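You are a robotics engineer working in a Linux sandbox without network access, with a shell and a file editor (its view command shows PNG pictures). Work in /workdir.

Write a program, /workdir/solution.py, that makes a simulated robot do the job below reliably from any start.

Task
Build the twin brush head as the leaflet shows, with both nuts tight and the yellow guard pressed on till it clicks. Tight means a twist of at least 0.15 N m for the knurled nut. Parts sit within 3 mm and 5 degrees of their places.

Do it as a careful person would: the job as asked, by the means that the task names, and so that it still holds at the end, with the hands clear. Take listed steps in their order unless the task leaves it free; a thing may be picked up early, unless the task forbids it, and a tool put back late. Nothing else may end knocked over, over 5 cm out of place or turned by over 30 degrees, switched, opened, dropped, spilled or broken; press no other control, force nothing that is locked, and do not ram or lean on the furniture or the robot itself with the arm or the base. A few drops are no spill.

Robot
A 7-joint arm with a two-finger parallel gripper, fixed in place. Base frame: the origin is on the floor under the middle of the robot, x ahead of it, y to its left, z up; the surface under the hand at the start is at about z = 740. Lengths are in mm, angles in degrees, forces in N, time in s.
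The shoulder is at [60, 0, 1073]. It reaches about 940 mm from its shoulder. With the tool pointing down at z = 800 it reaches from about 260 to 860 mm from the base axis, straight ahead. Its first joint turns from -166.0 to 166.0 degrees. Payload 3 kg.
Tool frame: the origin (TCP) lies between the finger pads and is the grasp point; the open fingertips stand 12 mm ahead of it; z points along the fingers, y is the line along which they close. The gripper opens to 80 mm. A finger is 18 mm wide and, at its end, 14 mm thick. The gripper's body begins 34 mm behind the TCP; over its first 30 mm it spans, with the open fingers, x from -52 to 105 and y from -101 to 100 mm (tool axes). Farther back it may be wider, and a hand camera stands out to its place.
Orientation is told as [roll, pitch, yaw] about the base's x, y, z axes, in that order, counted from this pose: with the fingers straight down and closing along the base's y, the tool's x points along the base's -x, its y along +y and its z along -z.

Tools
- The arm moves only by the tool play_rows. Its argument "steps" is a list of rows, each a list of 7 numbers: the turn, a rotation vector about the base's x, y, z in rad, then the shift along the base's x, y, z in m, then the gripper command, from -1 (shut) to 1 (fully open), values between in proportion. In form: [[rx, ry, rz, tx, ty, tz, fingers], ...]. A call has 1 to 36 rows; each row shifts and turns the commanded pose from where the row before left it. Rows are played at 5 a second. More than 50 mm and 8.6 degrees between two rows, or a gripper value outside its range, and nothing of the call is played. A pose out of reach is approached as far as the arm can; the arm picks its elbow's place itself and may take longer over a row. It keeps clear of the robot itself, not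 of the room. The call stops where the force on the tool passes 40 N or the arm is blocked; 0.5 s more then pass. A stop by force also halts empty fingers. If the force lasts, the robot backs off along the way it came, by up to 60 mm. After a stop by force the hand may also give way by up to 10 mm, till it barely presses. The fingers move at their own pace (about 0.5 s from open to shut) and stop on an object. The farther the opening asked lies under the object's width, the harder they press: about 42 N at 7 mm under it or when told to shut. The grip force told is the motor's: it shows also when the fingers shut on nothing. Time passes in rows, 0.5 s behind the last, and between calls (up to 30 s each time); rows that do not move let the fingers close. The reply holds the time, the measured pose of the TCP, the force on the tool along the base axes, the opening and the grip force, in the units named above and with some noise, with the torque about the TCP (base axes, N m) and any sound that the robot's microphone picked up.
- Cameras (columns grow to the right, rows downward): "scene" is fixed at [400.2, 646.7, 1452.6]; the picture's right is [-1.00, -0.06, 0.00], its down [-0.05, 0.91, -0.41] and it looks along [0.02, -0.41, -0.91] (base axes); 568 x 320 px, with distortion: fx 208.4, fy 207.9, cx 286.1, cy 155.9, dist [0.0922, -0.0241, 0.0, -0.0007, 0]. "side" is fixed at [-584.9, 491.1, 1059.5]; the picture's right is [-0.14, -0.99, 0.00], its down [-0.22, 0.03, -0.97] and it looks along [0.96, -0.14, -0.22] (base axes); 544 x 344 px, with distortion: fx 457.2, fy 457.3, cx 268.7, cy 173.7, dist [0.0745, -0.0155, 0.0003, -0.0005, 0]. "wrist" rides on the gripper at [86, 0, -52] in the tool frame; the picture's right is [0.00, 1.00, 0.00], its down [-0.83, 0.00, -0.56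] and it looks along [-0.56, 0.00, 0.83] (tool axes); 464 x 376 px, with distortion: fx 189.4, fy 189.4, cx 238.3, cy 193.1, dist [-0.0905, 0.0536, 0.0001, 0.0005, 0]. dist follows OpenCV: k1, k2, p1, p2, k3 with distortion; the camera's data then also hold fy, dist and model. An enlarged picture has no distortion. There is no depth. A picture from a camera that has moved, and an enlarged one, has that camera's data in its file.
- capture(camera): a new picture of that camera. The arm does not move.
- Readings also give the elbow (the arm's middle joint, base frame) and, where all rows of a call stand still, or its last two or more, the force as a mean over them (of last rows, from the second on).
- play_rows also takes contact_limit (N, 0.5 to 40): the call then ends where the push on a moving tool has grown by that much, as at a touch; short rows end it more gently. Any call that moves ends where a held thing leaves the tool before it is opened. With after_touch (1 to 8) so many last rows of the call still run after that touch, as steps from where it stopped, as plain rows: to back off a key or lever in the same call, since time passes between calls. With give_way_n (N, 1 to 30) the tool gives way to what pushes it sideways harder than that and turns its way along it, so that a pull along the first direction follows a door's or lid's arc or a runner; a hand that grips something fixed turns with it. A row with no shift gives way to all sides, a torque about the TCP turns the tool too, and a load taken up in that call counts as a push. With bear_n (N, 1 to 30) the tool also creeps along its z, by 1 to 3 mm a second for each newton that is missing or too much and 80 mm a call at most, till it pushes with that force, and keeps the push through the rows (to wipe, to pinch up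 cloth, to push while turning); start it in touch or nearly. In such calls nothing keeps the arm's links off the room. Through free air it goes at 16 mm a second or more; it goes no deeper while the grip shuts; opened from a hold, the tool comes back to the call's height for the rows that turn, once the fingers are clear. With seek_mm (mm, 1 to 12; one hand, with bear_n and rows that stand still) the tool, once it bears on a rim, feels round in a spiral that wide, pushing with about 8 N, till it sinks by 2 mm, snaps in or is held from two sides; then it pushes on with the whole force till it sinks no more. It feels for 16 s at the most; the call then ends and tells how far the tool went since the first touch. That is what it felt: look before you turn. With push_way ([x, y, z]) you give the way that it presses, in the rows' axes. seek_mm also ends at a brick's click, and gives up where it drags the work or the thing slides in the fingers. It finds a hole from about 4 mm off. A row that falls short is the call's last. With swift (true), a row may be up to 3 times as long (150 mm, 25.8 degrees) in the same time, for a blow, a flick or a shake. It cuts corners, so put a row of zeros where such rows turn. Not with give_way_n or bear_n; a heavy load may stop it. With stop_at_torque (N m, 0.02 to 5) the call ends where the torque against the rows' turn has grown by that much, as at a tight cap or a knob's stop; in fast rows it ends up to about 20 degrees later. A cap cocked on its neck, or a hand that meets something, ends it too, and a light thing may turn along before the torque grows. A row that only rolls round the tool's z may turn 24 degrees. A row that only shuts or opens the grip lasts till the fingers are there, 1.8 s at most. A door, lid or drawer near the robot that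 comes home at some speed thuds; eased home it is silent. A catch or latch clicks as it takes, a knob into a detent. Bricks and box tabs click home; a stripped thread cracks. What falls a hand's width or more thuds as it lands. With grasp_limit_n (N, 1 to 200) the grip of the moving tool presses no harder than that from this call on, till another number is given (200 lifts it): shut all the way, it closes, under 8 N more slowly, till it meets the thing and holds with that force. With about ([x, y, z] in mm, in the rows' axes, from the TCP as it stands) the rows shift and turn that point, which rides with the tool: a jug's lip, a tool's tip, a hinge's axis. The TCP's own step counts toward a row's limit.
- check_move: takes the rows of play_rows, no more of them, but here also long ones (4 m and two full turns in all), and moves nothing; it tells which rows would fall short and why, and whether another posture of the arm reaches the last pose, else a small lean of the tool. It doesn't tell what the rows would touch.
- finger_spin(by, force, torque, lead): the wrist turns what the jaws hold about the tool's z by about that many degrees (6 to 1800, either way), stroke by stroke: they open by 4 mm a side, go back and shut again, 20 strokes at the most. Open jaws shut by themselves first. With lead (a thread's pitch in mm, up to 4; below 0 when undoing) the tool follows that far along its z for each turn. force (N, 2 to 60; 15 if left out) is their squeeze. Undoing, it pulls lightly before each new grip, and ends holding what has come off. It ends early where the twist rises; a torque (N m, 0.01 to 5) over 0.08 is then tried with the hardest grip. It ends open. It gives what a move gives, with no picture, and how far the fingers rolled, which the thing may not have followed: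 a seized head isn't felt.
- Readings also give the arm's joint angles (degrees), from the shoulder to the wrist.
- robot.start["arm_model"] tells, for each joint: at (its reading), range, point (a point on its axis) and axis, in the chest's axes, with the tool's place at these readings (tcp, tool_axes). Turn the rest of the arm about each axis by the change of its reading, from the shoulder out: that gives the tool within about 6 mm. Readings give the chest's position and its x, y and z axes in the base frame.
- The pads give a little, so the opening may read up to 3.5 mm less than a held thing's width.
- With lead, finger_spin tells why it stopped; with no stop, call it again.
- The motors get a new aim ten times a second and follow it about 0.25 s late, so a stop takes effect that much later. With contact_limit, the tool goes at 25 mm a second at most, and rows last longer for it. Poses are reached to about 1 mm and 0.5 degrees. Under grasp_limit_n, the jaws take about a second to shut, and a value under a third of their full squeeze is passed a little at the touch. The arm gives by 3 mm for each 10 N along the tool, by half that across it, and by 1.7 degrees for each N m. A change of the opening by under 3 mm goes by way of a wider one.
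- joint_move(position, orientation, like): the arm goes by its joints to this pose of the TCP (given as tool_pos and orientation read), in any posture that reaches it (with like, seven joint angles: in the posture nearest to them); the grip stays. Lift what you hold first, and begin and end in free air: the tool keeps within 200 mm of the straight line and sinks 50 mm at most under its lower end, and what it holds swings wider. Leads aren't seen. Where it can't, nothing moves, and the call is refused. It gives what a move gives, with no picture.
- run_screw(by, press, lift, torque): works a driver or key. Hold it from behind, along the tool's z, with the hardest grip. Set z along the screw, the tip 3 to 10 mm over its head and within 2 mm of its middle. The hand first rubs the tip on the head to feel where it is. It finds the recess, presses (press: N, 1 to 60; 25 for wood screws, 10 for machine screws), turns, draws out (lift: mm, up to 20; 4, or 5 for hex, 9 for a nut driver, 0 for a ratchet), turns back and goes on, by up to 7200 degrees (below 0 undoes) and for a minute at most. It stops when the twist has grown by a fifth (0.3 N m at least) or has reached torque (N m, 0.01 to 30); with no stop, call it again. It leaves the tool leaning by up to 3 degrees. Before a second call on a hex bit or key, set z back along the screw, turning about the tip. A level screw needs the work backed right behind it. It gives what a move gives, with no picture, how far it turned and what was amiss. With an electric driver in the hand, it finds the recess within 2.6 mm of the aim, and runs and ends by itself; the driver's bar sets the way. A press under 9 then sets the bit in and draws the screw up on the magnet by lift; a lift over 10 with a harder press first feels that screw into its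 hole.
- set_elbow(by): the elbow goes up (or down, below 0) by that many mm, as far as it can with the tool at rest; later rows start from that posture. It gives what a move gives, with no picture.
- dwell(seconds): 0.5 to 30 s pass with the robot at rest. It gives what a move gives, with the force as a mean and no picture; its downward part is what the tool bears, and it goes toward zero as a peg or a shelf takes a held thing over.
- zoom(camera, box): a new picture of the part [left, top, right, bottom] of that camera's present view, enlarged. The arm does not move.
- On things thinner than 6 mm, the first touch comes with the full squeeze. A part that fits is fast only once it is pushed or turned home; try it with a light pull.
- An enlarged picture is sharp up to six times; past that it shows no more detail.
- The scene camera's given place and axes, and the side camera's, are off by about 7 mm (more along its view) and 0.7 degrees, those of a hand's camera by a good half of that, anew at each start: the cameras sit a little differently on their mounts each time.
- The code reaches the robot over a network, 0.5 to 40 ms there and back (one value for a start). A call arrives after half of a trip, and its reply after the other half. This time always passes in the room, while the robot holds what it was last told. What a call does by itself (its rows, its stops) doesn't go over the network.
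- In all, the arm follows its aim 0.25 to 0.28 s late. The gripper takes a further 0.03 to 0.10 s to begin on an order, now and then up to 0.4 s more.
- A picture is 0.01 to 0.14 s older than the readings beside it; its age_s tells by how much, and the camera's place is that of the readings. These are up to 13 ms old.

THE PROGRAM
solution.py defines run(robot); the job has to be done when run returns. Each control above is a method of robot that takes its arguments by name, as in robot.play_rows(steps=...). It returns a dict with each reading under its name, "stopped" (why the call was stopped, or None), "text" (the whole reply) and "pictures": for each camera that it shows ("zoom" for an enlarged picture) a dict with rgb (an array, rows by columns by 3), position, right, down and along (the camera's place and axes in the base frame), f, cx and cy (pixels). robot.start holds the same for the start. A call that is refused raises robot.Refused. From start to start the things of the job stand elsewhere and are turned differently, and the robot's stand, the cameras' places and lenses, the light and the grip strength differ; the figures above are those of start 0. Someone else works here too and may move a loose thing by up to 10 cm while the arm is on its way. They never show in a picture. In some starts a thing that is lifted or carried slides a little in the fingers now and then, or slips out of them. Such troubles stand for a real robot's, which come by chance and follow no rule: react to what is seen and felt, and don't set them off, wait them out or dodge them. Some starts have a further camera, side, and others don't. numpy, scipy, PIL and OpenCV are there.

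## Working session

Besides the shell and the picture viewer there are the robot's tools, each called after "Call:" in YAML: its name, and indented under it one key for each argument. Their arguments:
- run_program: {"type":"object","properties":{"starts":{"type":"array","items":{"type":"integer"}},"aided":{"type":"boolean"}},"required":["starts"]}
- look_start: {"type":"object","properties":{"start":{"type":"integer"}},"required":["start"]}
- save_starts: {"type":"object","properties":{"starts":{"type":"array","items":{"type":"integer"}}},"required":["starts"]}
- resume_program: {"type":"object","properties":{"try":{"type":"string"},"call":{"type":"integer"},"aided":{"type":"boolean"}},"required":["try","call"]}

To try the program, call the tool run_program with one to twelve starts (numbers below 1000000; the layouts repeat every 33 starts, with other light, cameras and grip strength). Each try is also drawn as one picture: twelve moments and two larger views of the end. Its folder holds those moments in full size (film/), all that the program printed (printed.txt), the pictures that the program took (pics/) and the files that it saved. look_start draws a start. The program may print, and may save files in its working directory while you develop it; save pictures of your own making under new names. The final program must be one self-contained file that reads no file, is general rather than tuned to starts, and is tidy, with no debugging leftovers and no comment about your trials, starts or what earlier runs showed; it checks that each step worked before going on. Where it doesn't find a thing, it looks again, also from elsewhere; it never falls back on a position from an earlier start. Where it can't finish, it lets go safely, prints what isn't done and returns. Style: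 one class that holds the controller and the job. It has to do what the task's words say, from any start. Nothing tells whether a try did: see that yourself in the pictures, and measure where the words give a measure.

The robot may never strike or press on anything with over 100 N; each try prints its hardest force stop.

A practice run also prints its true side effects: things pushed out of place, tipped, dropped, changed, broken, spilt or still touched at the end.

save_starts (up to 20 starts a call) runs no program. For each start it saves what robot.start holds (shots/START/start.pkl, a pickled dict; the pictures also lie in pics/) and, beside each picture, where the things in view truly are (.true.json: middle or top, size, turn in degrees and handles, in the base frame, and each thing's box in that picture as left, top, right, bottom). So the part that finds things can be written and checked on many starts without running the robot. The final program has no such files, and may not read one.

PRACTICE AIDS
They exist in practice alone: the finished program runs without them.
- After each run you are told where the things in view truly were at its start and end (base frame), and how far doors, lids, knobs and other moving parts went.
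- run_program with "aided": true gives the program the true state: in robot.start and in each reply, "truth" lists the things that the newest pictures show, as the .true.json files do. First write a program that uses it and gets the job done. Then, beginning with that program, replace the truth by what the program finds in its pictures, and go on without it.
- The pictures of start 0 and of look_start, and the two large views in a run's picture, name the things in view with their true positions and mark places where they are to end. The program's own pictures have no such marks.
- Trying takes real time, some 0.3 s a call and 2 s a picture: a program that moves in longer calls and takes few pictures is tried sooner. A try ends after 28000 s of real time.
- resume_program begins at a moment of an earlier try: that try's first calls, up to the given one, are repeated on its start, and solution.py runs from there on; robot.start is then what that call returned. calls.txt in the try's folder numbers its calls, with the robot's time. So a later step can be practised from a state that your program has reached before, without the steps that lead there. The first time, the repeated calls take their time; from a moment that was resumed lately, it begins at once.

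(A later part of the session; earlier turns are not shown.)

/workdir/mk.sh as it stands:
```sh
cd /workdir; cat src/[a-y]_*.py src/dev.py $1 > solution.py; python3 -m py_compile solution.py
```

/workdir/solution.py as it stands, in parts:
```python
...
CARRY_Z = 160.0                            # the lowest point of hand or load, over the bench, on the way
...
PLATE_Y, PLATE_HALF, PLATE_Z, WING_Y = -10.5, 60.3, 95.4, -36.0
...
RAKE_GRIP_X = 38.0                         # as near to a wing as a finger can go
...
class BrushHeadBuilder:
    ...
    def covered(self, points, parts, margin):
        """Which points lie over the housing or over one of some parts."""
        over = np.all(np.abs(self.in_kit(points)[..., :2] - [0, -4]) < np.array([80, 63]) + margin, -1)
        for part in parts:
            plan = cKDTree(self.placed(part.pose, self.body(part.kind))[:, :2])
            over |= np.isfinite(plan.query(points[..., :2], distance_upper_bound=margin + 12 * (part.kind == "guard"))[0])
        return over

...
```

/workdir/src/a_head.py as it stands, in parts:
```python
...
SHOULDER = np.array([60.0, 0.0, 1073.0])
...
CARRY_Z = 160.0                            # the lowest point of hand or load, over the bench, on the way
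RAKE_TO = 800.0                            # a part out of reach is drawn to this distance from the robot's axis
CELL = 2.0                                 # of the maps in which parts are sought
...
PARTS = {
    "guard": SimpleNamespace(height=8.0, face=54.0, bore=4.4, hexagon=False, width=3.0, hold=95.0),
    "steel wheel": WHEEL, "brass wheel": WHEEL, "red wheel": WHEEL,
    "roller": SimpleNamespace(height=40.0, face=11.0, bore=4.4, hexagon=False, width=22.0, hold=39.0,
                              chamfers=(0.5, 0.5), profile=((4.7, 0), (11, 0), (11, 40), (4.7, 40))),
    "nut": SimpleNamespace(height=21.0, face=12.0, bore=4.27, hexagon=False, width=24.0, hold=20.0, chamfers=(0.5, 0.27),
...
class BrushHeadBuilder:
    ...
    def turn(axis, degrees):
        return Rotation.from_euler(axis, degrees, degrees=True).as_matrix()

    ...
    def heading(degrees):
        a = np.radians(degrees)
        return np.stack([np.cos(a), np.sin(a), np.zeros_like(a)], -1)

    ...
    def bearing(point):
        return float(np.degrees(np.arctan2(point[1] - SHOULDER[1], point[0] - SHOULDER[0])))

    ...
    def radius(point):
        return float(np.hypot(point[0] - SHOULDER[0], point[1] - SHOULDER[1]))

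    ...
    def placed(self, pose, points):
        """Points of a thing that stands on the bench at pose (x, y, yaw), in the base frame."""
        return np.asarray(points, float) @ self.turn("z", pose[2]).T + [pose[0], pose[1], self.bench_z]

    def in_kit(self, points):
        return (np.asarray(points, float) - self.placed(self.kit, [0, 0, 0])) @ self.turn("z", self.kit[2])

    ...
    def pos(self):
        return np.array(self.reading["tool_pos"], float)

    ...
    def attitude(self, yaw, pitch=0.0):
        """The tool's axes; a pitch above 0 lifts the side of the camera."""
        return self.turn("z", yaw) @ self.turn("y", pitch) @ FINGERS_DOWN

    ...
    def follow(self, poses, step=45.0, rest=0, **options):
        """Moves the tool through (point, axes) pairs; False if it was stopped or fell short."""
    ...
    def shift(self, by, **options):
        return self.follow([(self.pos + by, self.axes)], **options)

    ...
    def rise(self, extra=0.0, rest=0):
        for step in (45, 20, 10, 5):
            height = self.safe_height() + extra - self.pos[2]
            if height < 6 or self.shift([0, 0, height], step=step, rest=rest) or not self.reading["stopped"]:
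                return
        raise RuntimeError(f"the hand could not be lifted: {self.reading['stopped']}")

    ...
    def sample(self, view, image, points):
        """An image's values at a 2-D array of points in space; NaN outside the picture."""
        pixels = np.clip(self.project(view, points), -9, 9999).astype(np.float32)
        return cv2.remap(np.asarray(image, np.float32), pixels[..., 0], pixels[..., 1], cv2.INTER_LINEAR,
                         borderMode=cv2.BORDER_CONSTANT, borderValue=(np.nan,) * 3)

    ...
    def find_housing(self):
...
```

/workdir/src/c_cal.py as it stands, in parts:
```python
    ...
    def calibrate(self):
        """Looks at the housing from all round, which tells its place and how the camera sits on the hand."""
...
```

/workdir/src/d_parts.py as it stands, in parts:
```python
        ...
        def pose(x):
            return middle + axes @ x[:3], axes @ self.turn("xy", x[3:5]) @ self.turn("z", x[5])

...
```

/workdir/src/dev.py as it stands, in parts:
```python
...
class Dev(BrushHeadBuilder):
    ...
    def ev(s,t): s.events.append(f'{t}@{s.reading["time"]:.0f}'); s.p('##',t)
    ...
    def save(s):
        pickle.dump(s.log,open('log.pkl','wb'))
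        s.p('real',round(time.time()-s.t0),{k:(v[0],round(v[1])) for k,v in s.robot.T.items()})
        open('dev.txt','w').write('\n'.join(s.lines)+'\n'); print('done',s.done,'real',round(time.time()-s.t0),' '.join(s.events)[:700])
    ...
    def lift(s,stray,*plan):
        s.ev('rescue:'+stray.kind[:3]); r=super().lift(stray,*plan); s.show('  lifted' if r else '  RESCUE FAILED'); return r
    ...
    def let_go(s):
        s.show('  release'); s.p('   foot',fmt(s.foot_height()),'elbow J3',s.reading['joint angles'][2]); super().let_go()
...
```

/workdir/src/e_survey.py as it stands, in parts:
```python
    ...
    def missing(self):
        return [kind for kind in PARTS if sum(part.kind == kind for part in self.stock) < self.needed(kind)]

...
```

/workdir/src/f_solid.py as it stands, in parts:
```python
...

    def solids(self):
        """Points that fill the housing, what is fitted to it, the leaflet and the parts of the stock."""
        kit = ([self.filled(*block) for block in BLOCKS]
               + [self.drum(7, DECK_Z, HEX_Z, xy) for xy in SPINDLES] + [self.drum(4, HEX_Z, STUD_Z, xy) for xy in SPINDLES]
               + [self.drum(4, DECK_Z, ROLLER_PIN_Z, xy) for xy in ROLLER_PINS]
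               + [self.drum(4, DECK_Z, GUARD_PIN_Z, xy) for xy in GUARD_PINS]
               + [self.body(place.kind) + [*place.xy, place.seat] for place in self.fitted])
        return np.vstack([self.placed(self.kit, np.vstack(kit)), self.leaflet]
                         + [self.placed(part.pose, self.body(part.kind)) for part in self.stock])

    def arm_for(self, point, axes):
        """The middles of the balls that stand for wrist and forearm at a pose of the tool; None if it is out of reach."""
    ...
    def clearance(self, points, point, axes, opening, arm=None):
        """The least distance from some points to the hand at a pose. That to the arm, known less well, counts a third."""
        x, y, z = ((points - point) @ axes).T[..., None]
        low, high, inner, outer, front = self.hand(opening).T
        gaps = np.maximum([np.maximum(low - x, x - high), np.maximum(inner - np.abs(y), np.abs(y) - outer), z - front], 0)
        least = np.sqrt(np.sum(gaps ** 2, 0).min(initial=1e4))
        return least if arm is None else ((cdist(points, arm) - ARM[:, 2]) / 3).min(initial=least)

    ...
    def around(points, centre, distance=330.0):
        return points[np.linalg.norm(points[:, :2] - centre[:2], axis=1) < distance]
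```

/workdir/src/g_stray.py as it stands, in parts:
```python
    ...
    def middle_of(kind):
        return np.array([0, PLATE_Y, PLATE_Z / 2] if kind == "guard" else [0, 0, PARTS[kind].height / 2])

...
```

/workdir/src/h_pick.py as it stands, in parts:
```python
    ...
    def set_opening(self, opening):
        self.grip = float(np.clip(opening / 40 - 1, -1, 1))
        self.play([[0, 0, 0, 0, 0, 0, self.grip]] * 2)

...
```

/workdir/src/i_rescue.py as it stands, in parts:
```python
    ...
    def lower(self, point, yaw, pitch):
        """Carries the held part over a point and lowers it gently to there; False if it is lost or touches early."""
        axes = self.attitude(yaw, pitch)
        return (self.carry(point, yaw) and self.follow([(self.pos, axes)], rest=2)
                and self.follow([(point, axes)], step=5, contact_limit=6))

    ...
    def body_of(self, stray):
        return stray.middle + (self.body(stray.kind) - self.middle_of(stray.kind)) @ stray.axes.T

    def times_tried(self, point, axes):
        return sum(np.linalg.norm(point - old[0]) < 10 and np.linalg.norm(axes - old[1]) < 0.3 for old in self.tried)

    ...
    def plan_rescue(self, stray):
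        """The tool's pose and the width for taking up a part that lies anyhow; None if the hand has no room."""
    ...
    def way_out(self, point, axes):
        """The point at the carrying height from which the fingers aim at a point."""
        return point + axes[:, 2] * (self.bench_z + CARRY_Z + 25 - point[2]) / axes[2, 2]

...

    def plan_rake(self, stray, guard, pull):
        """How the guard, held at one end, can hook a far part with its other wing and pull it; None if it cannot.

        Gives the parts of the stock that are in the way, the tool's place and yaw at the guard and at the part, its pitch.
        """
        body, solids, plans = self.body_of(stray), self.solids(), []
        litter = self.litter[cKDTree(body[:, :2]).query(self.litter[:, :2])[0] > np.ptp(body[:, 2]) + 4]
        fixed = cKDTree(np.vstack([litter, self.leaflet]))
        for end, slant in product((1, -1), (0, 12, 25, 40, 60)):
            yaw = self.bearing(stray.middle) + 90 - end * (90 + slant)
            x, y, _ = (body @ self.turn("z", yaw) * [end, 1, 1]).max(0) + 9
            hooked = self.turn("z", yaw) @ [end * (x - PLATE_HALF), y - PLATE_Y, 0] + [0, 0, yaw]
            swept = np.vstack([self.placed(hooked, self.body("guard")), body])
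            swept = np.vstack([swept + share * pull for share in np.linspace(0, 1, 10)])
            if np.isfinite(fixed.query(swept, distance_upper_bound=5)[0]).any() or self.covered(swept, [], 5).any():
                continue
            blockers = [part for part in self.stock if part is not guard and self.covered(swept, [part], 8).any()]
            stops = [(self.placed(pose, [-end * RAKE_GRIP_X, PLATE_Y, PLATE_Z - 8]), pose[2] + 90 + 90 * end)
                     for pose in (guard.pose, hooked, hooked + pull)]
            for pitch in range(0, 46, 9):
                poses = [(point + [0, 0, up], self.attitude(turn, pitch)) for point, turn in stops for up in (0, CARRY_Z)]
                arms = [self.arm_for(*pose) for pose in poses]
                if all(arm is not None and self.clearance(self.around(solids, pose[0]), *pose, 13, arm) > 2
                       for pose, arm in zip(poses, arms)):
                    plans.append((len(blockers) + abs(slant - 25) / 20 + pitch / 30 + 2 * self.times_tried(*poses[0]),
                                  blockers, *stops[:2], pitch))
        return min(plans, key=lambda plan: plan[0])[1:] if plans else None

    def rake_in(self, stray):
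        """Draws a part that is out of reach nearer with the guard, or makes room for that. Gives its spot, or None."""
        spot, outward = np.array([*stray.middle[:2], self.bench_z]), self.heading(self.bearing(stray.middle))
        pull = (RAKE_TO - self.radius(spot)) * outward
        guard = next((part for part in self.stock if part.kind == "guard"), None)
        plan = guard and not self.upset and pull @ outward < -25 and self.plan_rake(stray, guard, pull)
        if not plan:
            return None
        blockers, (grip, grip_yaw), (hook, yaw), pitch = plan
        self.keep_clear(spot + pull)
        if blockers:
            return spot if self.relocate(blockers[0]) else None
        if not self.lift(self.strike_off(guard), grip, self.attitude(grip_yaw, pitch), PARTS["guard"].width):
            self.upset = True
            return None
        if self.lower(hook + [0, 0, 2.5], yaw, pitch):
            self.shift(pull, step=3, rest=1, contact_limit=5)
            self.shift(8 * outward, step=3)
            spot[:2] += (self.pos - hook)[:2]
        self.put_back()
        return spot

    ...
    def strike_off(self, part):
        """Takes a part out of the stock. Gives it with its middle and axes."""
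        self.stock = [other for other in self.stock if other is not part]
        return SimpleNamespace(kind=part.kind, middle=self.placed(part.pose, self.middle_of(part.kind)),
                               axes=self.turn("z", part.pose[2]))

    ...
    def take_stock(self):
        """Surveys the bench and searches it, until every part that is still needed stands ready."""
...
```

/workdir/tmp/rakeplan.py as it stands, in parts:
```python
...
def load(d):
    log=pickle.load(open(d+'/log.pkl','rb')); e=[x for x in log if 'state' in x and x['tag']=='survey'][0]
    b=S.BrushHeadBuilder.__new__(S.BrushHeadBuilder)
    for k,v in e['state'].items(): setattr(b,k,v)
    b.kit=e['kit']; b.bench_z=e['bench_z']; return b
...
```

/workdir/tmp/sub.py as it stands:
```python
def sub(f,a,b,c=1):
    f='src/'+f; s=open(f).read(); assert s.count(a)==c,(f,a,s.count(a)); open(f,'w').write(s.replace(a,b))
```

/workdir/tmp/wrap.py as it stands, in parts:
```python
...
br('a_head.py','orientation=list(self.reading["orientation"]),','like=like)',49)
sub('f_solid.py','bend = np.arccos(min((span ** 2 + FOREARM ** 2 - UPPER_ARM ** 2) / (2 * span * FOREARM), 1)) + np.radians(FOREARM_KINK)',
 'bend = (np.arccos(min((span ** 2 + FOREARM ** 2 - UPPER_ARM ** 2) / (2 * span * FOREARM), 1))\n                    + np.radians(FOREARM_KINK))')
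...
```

```bash
cd /workdir && cat > tmp/rakeviz.py <<'E'
import sys; sys.path.insert(0,'tmp')
from rakeplan import *
import cv2
from itertools import product
ims=[]
for d,kind,xy in (('runs/041_start843224','steel wheel',(-313,97)),('runs/041_start971919','nut',(305,142)),('runs/041_start971919','nut',(304,204)),('runs/043_start1','collar',(326,296))):
    b=load(d); mid=b.placed(b.kit,[*xy,b.middle_of(kind)[2]])
    p=min([q for q in b.stock if q.kind==kind],key=lambda q:np.linalg.norm(q.pose[:2]-mid[:2])); b.strike_off(p)
    g=[q for q in b.stock if q.kind=='guard'][0]
    st=NS(kind=kind,middle=mid,axes=np.eye(3)); pull=(800-b.radius(mid))*b.heading(b.bearing(mid))
    im=np.full((500,700,3),255,np.uint8)
    def dots(P,c):
        for x,y,_ in b.in_kit(P): cv2.circle(im,(int(330+x*.62),int(280-y*.62)),1,c,-1)
    dots(b.litter,(170,170,170)); dots(b.litter[b.litter[:,2]>b.bench_z+20],(0,0,0)); dots(b.solids(),(0,160,0)); dots(b.body_of(st),(0,0,255)); dots(b.body_of(st)+pull,(255,0,255))
    ims.append(im); print(d,kind,xy)
    body=b.body_of(st); solids=b.solids()
    litter = b.litter[cKDTree(body[:, :2]).query(b.litter[:, :2])[0] > np.ptp(body[:, 2]) + 4]; fixed=cKDTree(np.vstack([litter,b.leaflet]))
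    for end, slant in product((1, -1), (0, 12, 25, 40, 60)):
        yaw = b.bearing(mid) + 90 - end * (90 + slant)
        x, y, _ = (body @ b.turn("z", yaw) * [end, 1, 1]).max(0) + 9
        hooked = b.turn("z", yaw) @ [end * (x - S.PLATE_HALF), y - S.PLATE_Y, 0] + [0, 0, yaw]
        sw = np.vstack([b.placed(hooked, b.body("guard")), body]); sw = np.vstack([sw + s * pull for s in np.linspace(0, 1, 10)])
        stops = [(b.placed(pose, [-end * 38, S.PLATE_Y, S.PLATE_Z - 8]), pose[2] + 90 + 90 * end) for pose in (g.pose, hooked, hooked + pull)]
        txt=[]
        for pitch in range(0,46,9):
            poses = [(point + [0, 0, up], b.attitude(turn, pitch)) for point, turn in stops for up in (0, 160)]
            txt.append(''.join('x' if b.arm_for(*q) is None else '.' if b.clearance(b.around(solids,q[0]),*q,13,b.arm_for(*q))>2 else 'c' for q in poses))
        print('  ',end,slant,round(fixed.query(sw)[0].min()),*txt)
cv2.imwrite('tmp/v.png',np.vstack([np.hstack(ims[:2]),np.hstack(ims[2:])]))
E
python3 tmp/rakeviz.py
```

```text
runs/041_start843224 steel wheel (-313, 97)
   1 0 2 xxxx.. ...... ...... ...... ...... c.....
   1 12 2 xxxx.. ...x.. ...... ...... ...... c...x.
   1 25 2 xxxx.. ..xx.. ...... ...... ...... c.....
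   1 40 2 xxxx.. ..xx.. ..xx.. ..xx.. ...... c.....
   1 60 2 xxxxxx ..xx.. ..xx.. ..xx.. ..xx.. c.xx..
   -1 0 2 ..xx.. ...... ...... .x.... xx.... xx....
   -1 12 2 ..xx.. ...xx. ..xxxx .xxxxx xxxxxx xxxx.x
   -1 25 2 ..xxxx ..xxxx ..xxxx .xxxxx xxxxxx xxxx.x
   -1 40 2 ..xxxx ..xxxx ..xxxx .xxxxx xxxx.x xx.x..
   -1 60 2 ..xxxx ..xxxx ..xx.x .xxx.. xxxx.. xxxx..
runs/041_start971919 nut (305, 142)
   1 0 11 xxxx.. xx.x.. xx.... xx.... xx.... xxc...
   1 12 8 xxxx.. xxxx.. xx.... xx.... xxc.x. xxc.c.
   1 25 4 xxxx.. xxxx.. xx.... xx.... xxc... xxc.x.
   1 40 3 xxxx.. xxxx.. xxxx.. xxxx.. xx.... xx....
   1 60 3 xxxx.. xxxx.. xxxx.. xxxx.. xxxx.. xxxx..
   -1 0 39 xxxx.. xxcx.. xxc... xxc... xxc.c. xxc.c.
   -1 12 39 xxxx.. xxxxc. xxx.xx xxxxxx xxxxcx xxxxcx
   -1 25 39 xxxxxx xxxxxx xxxxxx xxxxxx xxxxcx xxxxx.
   -1 40 34 xxxxxx xxxxxx xxxxxx xxxxxx xxxxcx xxcxc.
   -1 60 31 xxxxxx xxxxxx xxxxcx xxxxc. xxxxc. xxxxc.
runs/041_start971919 nut (304, 204)
   1 0 1 xxxx.. xxxx.. xxxx.. xx.... xx..c. xxc.c.
   1 12 1 xxxx.. xxxx.. xxxx.. xxx... xx..x. xxc.c.
   1 25 1 xxxx.. xxxx.. xxxx.. xxxx.. xxx... xx..x.
   1 40 0 xxxx.. xxxx.. xxxx.. xxxx.. xxxx.. xxxx..
   1 60 0 xxxx.. xxxx.. xxxx.. xxxx.. xxxx.. xxxx..
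   -1 0 1 xxxx.. xxxx.. xxxx.. xx.... xx.... xx....
   -1 12 1 xxxx.. xxxx.. xxxxxx xxxxxx xxxx.x xxxxcx
   -1 25 1 xxxxxx xxxxxx xxxxxx xxxxxx xxxx.x xxxxx.
   -1 40 1 xxxxxx xxxxxx xxxxxx xxxxxx xxxxcx xxxxc.
   -1 60 1 xxxxxx xxxxxx xxxxcx xxxxc. xxxxc. xxxxc.
runs/043_start1 collar (326, 296)
   1 0 69 ..xxc. ....c. ....c. ....c. ....c. c...c.
   1 12 65 ..xx.. ...xc. ....c. ....c. ....x. c...c.
   1 25 51 ..xx.. ..xx.. ..c... ..c... ..c.c. c.c.x.
   1 40 36 ..xx.. ..xx.. ..xx.. ..x... ..c... c.c.c.
   1 60 11 ..xx.. ..xx.. ..xxc. ..xxc. ..xxc. c.xxc.
   -1 0 60 ..xxc. ....c. ....c. ....c. .x..c. xx..c.
   -1 12 60 ..xxc. ...xc. ..x.xx ..xxxx .xxxcx xxxxcx
   -1 25 54 ..xxxx ..xxxx ..xxxx ..xxxx .xxxcx xxxxx.
   -1 40 41 ..xxxx ..xxxx ..xxxx ..xxxx .xxx.x xx.x..
   -1 60 15 ..xxxx ..xxxx ..xx.x ..xx.. .xxx.. xxxx..
```

View /workdir/tmp/v.png

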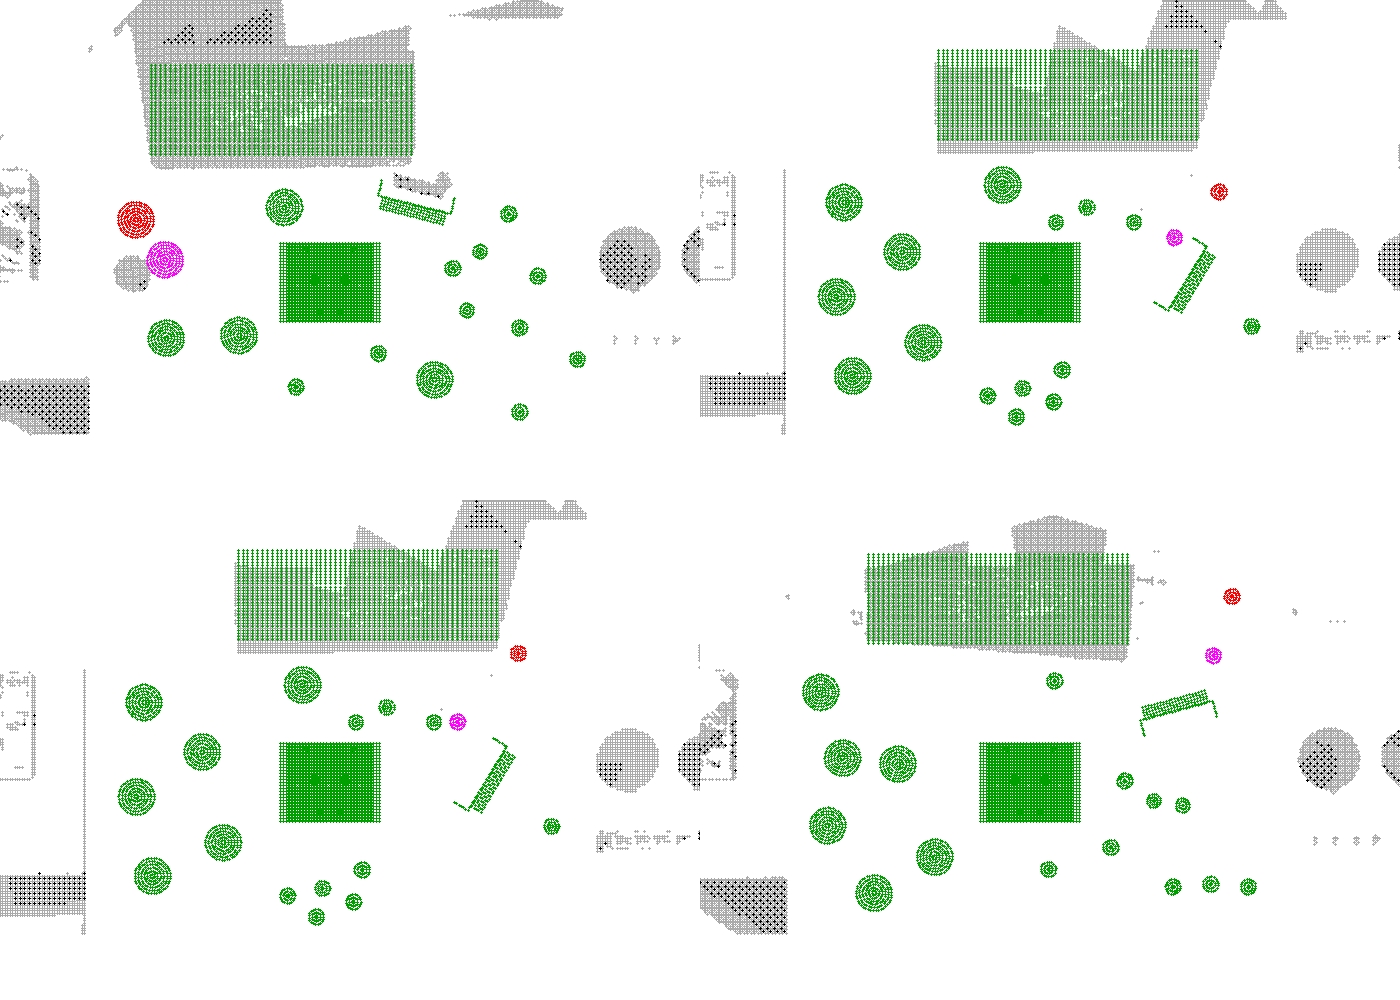

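```bash
cd /workdir && python3 - <<'E'
import sys; sys.path.insert(0,'tmp')
from sub import sub
s=open('src/i_rescue.py').read()
a=s.index('    def plan_rake('); b=s.index('    def rake_in(')
s=s[:a]+'''    def can_visit(self, point, yaw, pitch, solids):
        """Whether the tool can come down on a point from the carrying height."""
        axes = self.attitude(yaw, pitch)
        arm = self.arm_for(point, axes)
        return (arm is not None and self.arm_for(point + [0, 0, CARRY_Z], axes) is not None
                and self.clearance(self.around(solids, point), point, axes, 13, arm) > 2)

    def plan_rake(self, stray, guard, pull):
        """How the guard, held at one end, can hook a far part with its other wing and pull it; None if it cannot.

        Gives the parts that have to be moved first, the tool's place and yaw at the guard and at the part, and its pitch.
        """
        others = [part for part in self.stock if part is not guard]
        body, solids, plans = self.body_of(stray), self.solids(others), []
        litter = self.litter[(cKDTree(body[:, :2]).query(self.litter[:, :2])[0] > np.ptp(body[:, 2]) + 4)
                             & (np.linalg.norm(self.litter[:, :2] - guard.pose[:2], axis=1) > 90)]
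        fixed = self.around(np.vstack([litter, self.solids([])]), stray.middle)
        for end, slant in product((1, -1), (0, 12, 25, 40)):
            yaw = self.bearing(stray.middle) + 90 - end * (90 + slant)
            x, y, _ = (body @ self.turn("z", yaw) * [end, 1, 1]).max(0) + 9
            hooked = self.turn("z", yaw) @ [end * (x - PLATE_HALF), y - PLATE_Y, 0] + [0, 0, yaw]
            moving = np.vstack([self.placed(hooked, self.body("guard")), body])
            swept = np.vstack([moving + share * pull for share in np.linspace(0, 1, 10)])
            if np.isfinite(cKDTree(swept).query(fixed, distance_upper_bound=6)[0]).sum() > 4:
                continue
            blockers = [part for part in others if self.covered(swept, [part], 8).any()]
            grip, hook, drawn = [(self.placed(pose, [-end * RAKE_GRIP_X, PLATE_Y, PLATE_Z - 8]), pose[2] + 90 + 90 * end)
                                 for pose in (guard.pose, hooked, hooked + pull)]
            for pitch in range(0, 46, 9):
                if self.can_visit(*hook, pitch, solids) and self.can_visit(*drawn, pitch, solids):
                    first = blockers if self.can_visit(*grip, pitch, solids) else [*blockers, guard]
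                    cost = (3 * len(first) + abs(slant - 25) / 20 + pitch / 30
                            + 2 * self.times_tried(grip[0], self.attitude(grip[1], pitch)))
                    plans.append((cost, first, grip, hook, pitch))
        return min(plans, key=lambda plan: plan[0])[1:] if plans else None

'''+s[b:]
open('src/i_rescue.py','w').write(s)
sub('f_solid.py','''    def solids(self):
        """Points that fill the housing, what is fitted to it, the leaflet and the parts of the stock."""
''','''    def solids(self, parts=None):
        """Points that fill the housing, what is fitted to it, the leaflet and the stock, or the given parts of it."""
        parts = self.stock if parts is None else parts
''')
sub('f_solid.py','self.body(part.kind)) for part in self.stock])','self.body(part.kind)) for part in parts])')
E
bash mkfinal.sh && python3 tmp/chk.py; awk 'length>126' solution.py; python3 tmp/rakeplan.py
cat > tmp/reachmap.py <<'E'
import sys; sys.path.insert(0,'tmp')
from rakeplan import *
b=load('runs/041_start750531'); b.stock=[]; b.litter=np.array([[0.,0,0]]); b.leaflet=np.zeros((0,3))
br=-50.
for kind,h,tilt in (('collar',12,90),('nut',12,90),('roller',11,90),('steel wheel',28,90),('collar',7,0),('nut',10.5,180)):
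    out=[]
    for a in range(0,91,15) if tilt==90 else (0,):
        for r in range(900,780,-10):
            st=NS(kind=kind,middle=np.r_[(S.SHOULDER+r*b.heading(np.array(br)))[:2],b.bench_z+h],axes=b.turn('z',br+a)@b.turn('y',tilt))
            if b.plan_rescue(st): break
        out.append(r)
    print(kind,tilt,out)
for r in (400,500,600,700,740):
    print(r,[''.join('.' if b.can_visit(np.r_[(S.SHOULDER+r*b.heading(np.array(br)))[:2],827],br+t+90+90*e,p,b.solids()) else 'x' for p in range(0,46,9)) for t in (-125,-110,-95) for e in (1,-1)])
E
python3 tmp/reachmap.py
```

```text
undefined set()
unused {'build', '__init__'}
undef names set()
unused globals set()
Counter({'rake': 19, 'hand': 16, 'NONE': 1})
618249 brass wheel 882 rake [-212.0, 188.0] guard r 575 -7 (1, 155, 18) 1.3
618249 brass wheel 927 rake [-316.0, 184.0] guard r 575 -7 (1, 168, 27) 0.8
618249 brass wheel 935 rake [-305.0, 199.0] guard r 575 -7 (1, 180, 27) 1.0
618249 brass wheel 935 rake [-281.0, 212.0] guard r 575 -7 (1, 180, 27) 0.6
618249 brass wheel 900 rake [-323.0, 148.0] guard r 575 -7 (1, 155, 27) 1.0
618249 brass wheel 929 rake [-287.0, 204.0] guard r 575 -7 (1, 180, 27) 0.9
791054 steel wheel 885 rake [-252.0, 184.0] guard r 677 -16 (0, 155, 18) 1.4
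843224 steel wheel 880 NONE [-313.0, 97.0] guard r 727 70 None 0.1
971919 nut 903 rake [305.0, 142.0] guard r 773 -161 (1, 180, 18) 0.9
971919 nut 948 rake [304.0, 204.0] guard r 773 -161 (1, 180, 27) 0.4
971919 nut 892 rake [318.0, 113.0] guard r 773 -161 (1, 168, 9) 1.1
971919 nut 938 rake [315.0, 181.0] guard r 773 -161 (1, 180, 27) 0.7
971919 nut 859 rake [297.0, 88.0] guard r 773 -161 (1, 168, 0) 0.8
start1 collar 913 rake [342.0, 305.0] guard r 707 -61 (0, 155, 27) 0.9
start1 collar 900 rake [326.0, 296.0] guard r 707 -61 (0, 168, 18) 0.6
start1 collar 934 rake [319.0, 333.0] guard r 707 -61 (0, 180, 27) 0.7
start1 collar 921 rake [333.0, 316.0] guard r 707 -61 (0, 168, 18) 0.8
start1 brass wheel 878 rake [-400.0, 186.0] guard r 707 -61 (0, 155, 18) 0.9
start1 brass wheel 872 rake [-333.0, 217.0] guard r 707 -61 (0, 180, 9) 0.7
start1 brass wheel 883 rake [-397.0, 194.0] guard r 707 -61 (0, 155, 18) 0.6
collar 90 [890, 860, 870, 860, 880, 880, 880]
nut 90 [890, 860, 870, 860, 880, 880, 880]
roller 90 [900, 870, 860, 870, 870, 880, 880]
steel wheel 90 [890, 890, 880, 880, 890, 890, 900]
collar 0 [870]
nut 180 [890]
400 ['......', 'xxxxxx', '......', 'x.....', '......', '......']
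500 ['......', 'xxx..x', '......', 'x.....', '......', '......']
600 ['......', 'xxx..x', '......', 'x.....', '......', '......']
700 ['.....x', 'xxx...', '......', 'xx....', '......', '......']
740 ['...xxx', 'xxxx..', '....xx', 'xx....', '......', '......']
```

```bash
cd /workdir && sed -i 's/^RAKE_TO = 800.0/RAKE_TO = 820.0/' src/a_head.py && grep "^cal" runs/041_start744886/dev.txt; awk '/heard:thud/{exit} /^==/{n++} END{print n}' runs/041_start744886/dev.txt; cat > tmp/rk.py <<'E'
def run(robot):
    robot.start['pictures']={c:robot.capture(camera=c)['pictures'][c] for c in('scene','wrist')}
    b=Dev(robot)
    try:
        b.find_housing(); b.calibrate(); b.take_stock(); print('missing',b.missing())
    except RuntimeError as e: print(e)
    finally: b.save()
E
bash mk.sh tmp/rk.py
```

```text
cal [504.7, -185.3, 270.1] 740.27 [-1.2, 0.9, -4.2, -0.2, 0.2, 0.1] 0.74
7
```

Call:
resume_program:
  try: "043_start1"
  call: 120
  aided: true

```text
start 1: the program ran to its end; ended at 466 s after 108 calls; force stops 0; side effects: none; picture: runs/044_start1/film.png
truly, at the start (base frame, mm): steel wire wheel middle [285.0, 608.0, 747.0], turned -125.0 degrees; spacer collar middle [433.0, 270.0, 747.0], turned 170.0 degrees; steel wire wheel middle [133.0, 617.0, 747.0], turned -97.0 degrees; spacer collar middle [559.0, 524.0, 747.0], turned -17.0 degrees; brass wire wheel middle [221.0, 459.0, 747.0], turned 122.0 degrees; spacer collar middle [460.0, 152.0, 747.0], turned 120.0 degrees; brass wire wheel middle [278.0, 777.0, 747.0], turned -168.0 degrees; spacer collar middle [525.0, 329.0, 747.0], turned -76.0 degrees; red nylon wheel middle [110.0, 487.0, 747.0], turned 132.0 degrees; spacer collar middle [544.0, 66.0, 747.0],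 turned -33.0 degrees; red nylon wheel middle [227.0, 676.0, 747.0], turned 72.0 degrees; spacer collar middle [805.0, 437.0, 747.0], turned -112.0 degrees; guide roller middle [562.0, 236.0, 760.0], turned 111.0 degrees; guide roller middle [535.0, 272.0, 760.0], turned 55.0 degrees; knurled nut middle [505.0, 112.0, 750.0], turned -73.0 degrees; knurled nut middle [337.0, 314.0, 750.0], turned 19.0 degrees
truly, at the end (base frame, mm): steel wire wheel middle [285.0, 608.0, 747.0], turned -125.0 degrees; spacer collar middle [433.0, 270.0, 747.0], turned 170.0 degrees; steel wire wheel middle [133.0, 617.0, 747.0], turned -97.0 degrees; spacer collar middle [559.0, 524.0, 747.0], turned -17.0 degrees; brass wire wheel middle [221.0, 459.0, 747.0], turned 122.0 degrees; spacer collar middle [460.0, 152.0, 747.0], turned 120.0 degrees; brass wire wheel middle [204.0, 552.0, 747.0], turned -128.0 degrees; spacer collar middle [525.0, 329.0, 747.0], turned -76.0 degrees; red nylon wheel middle [110.0, 487.0, 747.0], turned 132.0 degrees; spacer collar middle [544.0, 66.0, 747.0], turned -33.0 degrees; red nylon wheel middle [227.0, 676.0, 747.0], turned 72.0 degrees; spacer collar middle [413.0, 201.0, 747.0], turned -137.0 degrees; guide roller middle [562.0, 236.0, 760.0], turned 111.0 degrees; guide roller middle [535.0, 272.0, 760.0], turned 55.0 degrees; knurled nut middle [505.0, 112.0, 750.0], turned -73.0 degrees; knurled nut middle [337.0, 314.0, 750.0], turned 19.0 degrees
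missing []
done 0 real 188 noplan@300 rake:col909@300 rescue:gua@300 setdown:gua@352 ex:gua@386 ex:col@408 rescue:col@408 setdown:col@429 ex:col@466
```

```bash
cd /workdir && cut -c1-230 runs/044_start1/dev.txt; grep -n "survey\|examine" runs/043_start1/dev.txt | cut -c1-260
```

```text
cal [417.7, 438.7, 315.1] 740.53 [-0.7, -0.1, -4.8, 0.0, 0.4, -0.2] 0.69
survey#8 gu0.99 ro0.98 st1.00 nu0.99 st1.00 ro0.94 co0.93 co0.96 br0.89 co0.83 nu1.00 co0.99 br0.88 re0.79 re0.92 co0.89 co0.46 missing [] spots ['[0.0, 0.0]'] 1
  plan_rescue collar None
## noplan
  plan_rake collar r 909.5 ([], 'grip r', 680, 'turn', 477, 'hook r', 839, 'turn', 166, 'pitch', 18) cpu 0.4
## rake:col909
## rescue:gua
  lifted t 330.7 kit [169.3, 93.3, 184.3] o [-0.2, 18.0, 149.9] F [-0.2, 0.3, -1.6] gap 2.6 40.3 
  put_back t 350.8 kit [253.8, 166.7, 88.5] o [0.2, 18.0, -164.8] F [-0.8, -0.5, -1.6] gap 2.6 40.4 
## setdown:gua
  plan_set_down ('[356.8, -47.1]', 'r', 597, 'z', '88.04', 'turn', 60, 'pitch', 18) gap 2.6
  release t 367.6 kit [337.6, -13.3, 88.2] o [0.1, 18.1, 75.0] F [0.2, 0.4, -0.8] gap 2.6 40.1 
   foot 0.35 elbow J3 -10.0
examine#23 [356.8, -47.1] r 597 ['gua0.93', 'col0.00'] cpu 7.1 -> ('guard', '[357.0, -45.8, 48.4]', 'up', [0.02, -0.0, 1.0])
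## ex:gua
examine#27 [310.5, 223.4] r 827 ['col1.21'] cpu 1.6 -> ('collar', '[305.7, 227.0, 7.0]', 'up', [0.01, -0.02, 1.0])
## ex:col
  plan_rescue collar ('[305.9, 225.5, 16.8]', 'dir', [-0.02, 0.21, -0.98], 'line', [-1.0, -0.04, 0.01], 24.0)
## rescue:col
  lifted t 428.8 kit [310.0, 190.5, 184.1] o [0.8, -11.9, 47.6] F [-0.6, -0.9, 0.3] gap 22.6 40.3 
## setdown:col
  plan_set_down ('[164.3, -171.3]', 'r', 406, 'z', '16.40', 'turn', 0, 'pitch', -11) gap 22.6
   stop t 444.6 kit [164.1, -171.7, 16.5] o [0.1, -10.9, 29.8] F [0.8, -0.4, 0.9] gap 22.6 40.0 STOP r 8: F changed by as much as was asked; th
  release t 444.6 kit [164.1, -171.7, 16.5] o [0.1, -10.9, 29.8] F [0.8, -0.4, 0.9] gap 22.6 40.0 STOP r 8: F changed by as much as was asked; th
   foot 0.11 elbow J3 12.2
  squared -50.6 -10.7
examine#30 [164.3, -171.3] r 406 ['col1.23'] cpu 2.0 -> ('collar', '[164.6, -170.3, 7.0]', 'up', [0.01, -0.0, 1.0])
## ex:col
real 188 {'play_rows': (71, 134), 'zoom': (34, 27), 'joint_move': (1, 1)}
2:survey#8 gu0.96 st1.00 ro0.95 ro0.95 nu0.99 st1.00 co0.96 co0.94 co0.85 br0.90 nu1.00 co0.99 re0.97 co0.90 re0.80 co0.66 br0.48 missing [] spots ['[0.0, 0.0]'] 1
8:## survey
9:survey#23 gu1.00 st1.00 ro0.95 ro0.95 st1.00 nu0.98 co0.94 co0.94 co0.87 nu1.00 br0.87 co0.99 re0.97 co0.92 re0.78 br0.49 missing ['collar'] spots ['[335.9, 311.3]', '[0.0, 0.0]'] 2
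10:examine#38 [335.9, 311.3] r 918 ['col1.19'] cpu 1.2 -> ('collar', '[336.3, 305.8, 7.4]', 'up', [-0.01, 0.02, 1.0])
15:examine#41 [0.0, 0.0] r 566 ['col0.45'] cpu 1.8 -> None
27:examine#45 [-231.5, -69.4] r 572 ['bra1.04', 'col0.66'] cpu 3.5 -> ('brass wheel', '[-231.4, -70.2, 7.5]', 'up', [0.04, 0.01, 1.0])
```

View /workdir/runs/044_start1/film.png

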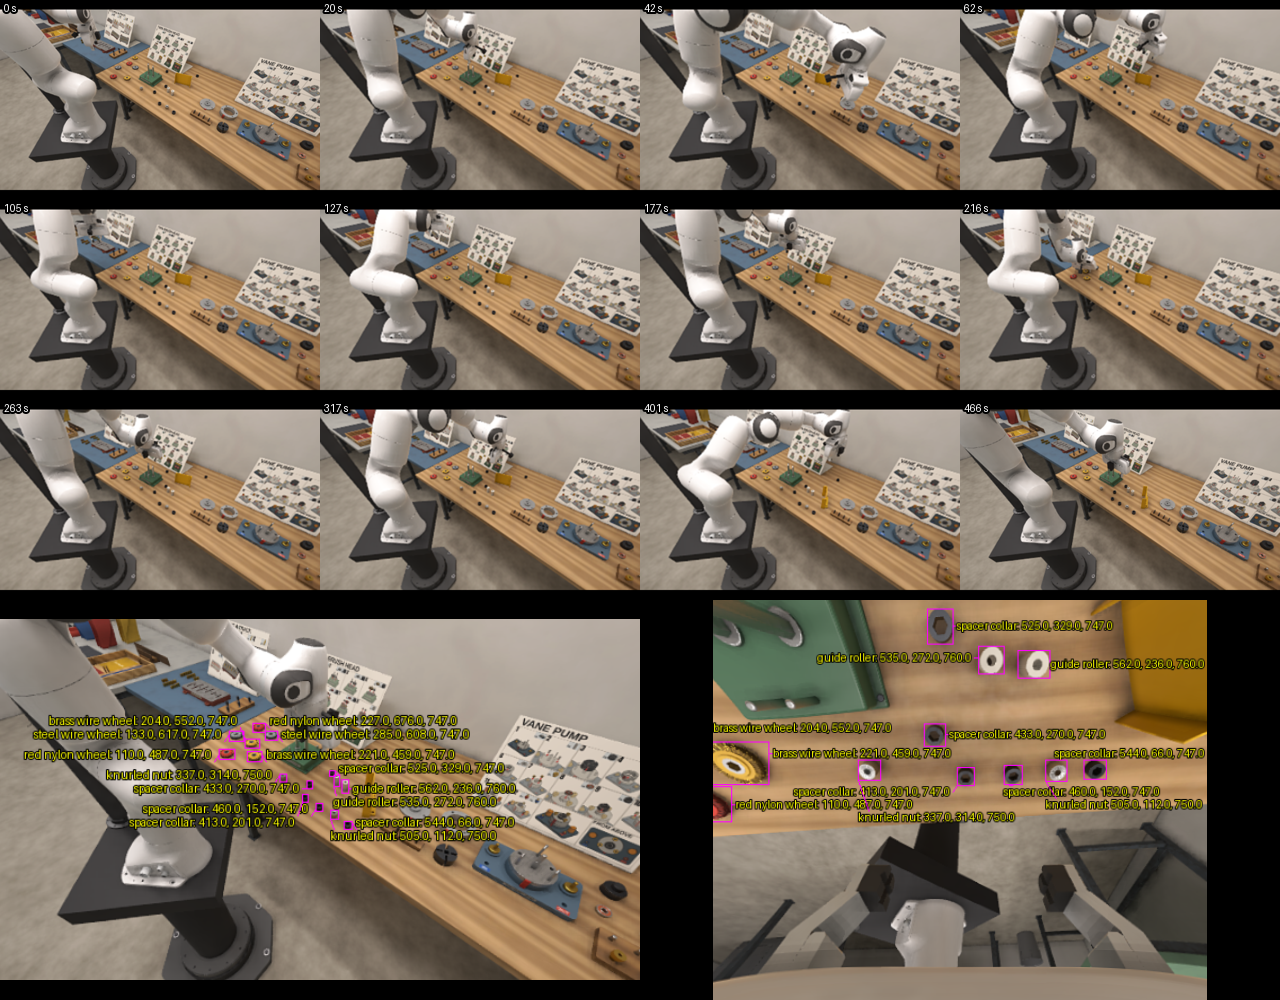

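```bash
cd /workdir && cat > tmp/stretch.py <<'E'
import random
class Far(Dev):
    def plan_rescue(s,stray):
        return None if s.force and s.radius(stray.middle)>847 else super().plan_rescue(stray)
def run(robot):
    b=Far(robot); b.force=False
    rnd=random.Random(int(np.abs(np.array(robot.start['pictures']['scene']['position'])*[1,7,13]).sum()*10)+5)
    try:
        b.find_housing(); b.calibrate(); b.take_stock(); b.events=[]; b.force=True
        for kind in rnd.sample(['collar','collar','collar','steel wheel','red wheel','brass wheel','nut','roller'],2):
            P=PARTS[kind]; R=P.width/2; lying='wheel' not in kind and rnd.random()<0.6
            p0,p1=(-24,46) if lying else (30,30)
            grips=[]
            for part in b.stock:
                if part.kind!=kind: continue
                sol=b.solids([q for q in b.stock if q is not part])
                for t in range(-90,181,15):
                    axes=b.attitude(b.bearing(part.pose)+t,p0); z=max(P.height-8,16.5)
                    pt=b.placed(part.pose,[0,0,z])-3*axes[:,2]*[1,1,0]; arm=b.arm_for(pt,axes)
                    if arm is not None and b.arm_for(b.way_out(pt,axes),axes) is not None and b.clearance(b.around(sol,pt),pt,axes,P.width+10,arm)>4: grips.append((part,pt,axes))
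            if not grips: b.ev('nogrip'); continue
            part,pt,axes=rnd.choice(grips)
            sol=np.vstack([b.solids([q for q in b.stock if q is not part]),b.litter]); tree=cKDTree(sol[:,:2]); spots=[]
            for br in np.arange(-45,46,1.5)+b.bearing(b.kit):
                for r in (850,860,868):
                    q=np.r_[(SHOULDER+r*b.heading(br))[:2],pt[2]+(6 if lying else 0)]; k=b.in_kit(q); yaw=br+(rnd.uniform(140,190) if lying else 180)
                    if -400<k[0]<450 and -100<k[1]<300 and tree.query(q[:2]+30*b.heading(br)[:2])[0]>R+35 and tree.query(q[:2])[0]>R+22 and b.can_visit(q,yaw,p1,sol): spots.append((q,yaw))
            if not spots: b.ev('noroom'); continue
            q,yaw=rnd.choice(spots); ev=list(b.events)
            if b.lift(b.strike_off(part),pt,axes,P.width):
                b.lower(q+[0,0,1],yaw,p1); b.let_go()
                br=b.bearing(q); out=b.heading(br); a2=b.attitude(br+180,40); s0=q-(R+22)*out; s0[2]=b.bench_z+17
                if not lying and b.can_visit(s0,br+180,40,sol):
                    b.set_opening(12); b.follow([(np.r_[s0[:2],b.pos[2]],a2)],rest=2)
                    if b.follow([(s0,a2)],step=5,contact_limit=6): b.shift((rnd.uniform(865,884)-b.radius(s0))*out,step=2.5,rest=2); b.shift(-20*out,step=4)
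                    b.rise()
            b.events=ev; b.tried=[]
            b.ev(f'[{kind[:3]} lying={lying}')
            b.take_stock()
            b.ev(f'missing={b.missing()}]')
            if b.missing(): break
    except RuntimeError as e: print(e)
    finally:
        b.events=[e.split('@')[0] for e in b.events if 'setdown' not in e and 'noplan' not in e]; b.save()
E
bash mk.sh tmp/stretch.py
```

```text
(no output)
```

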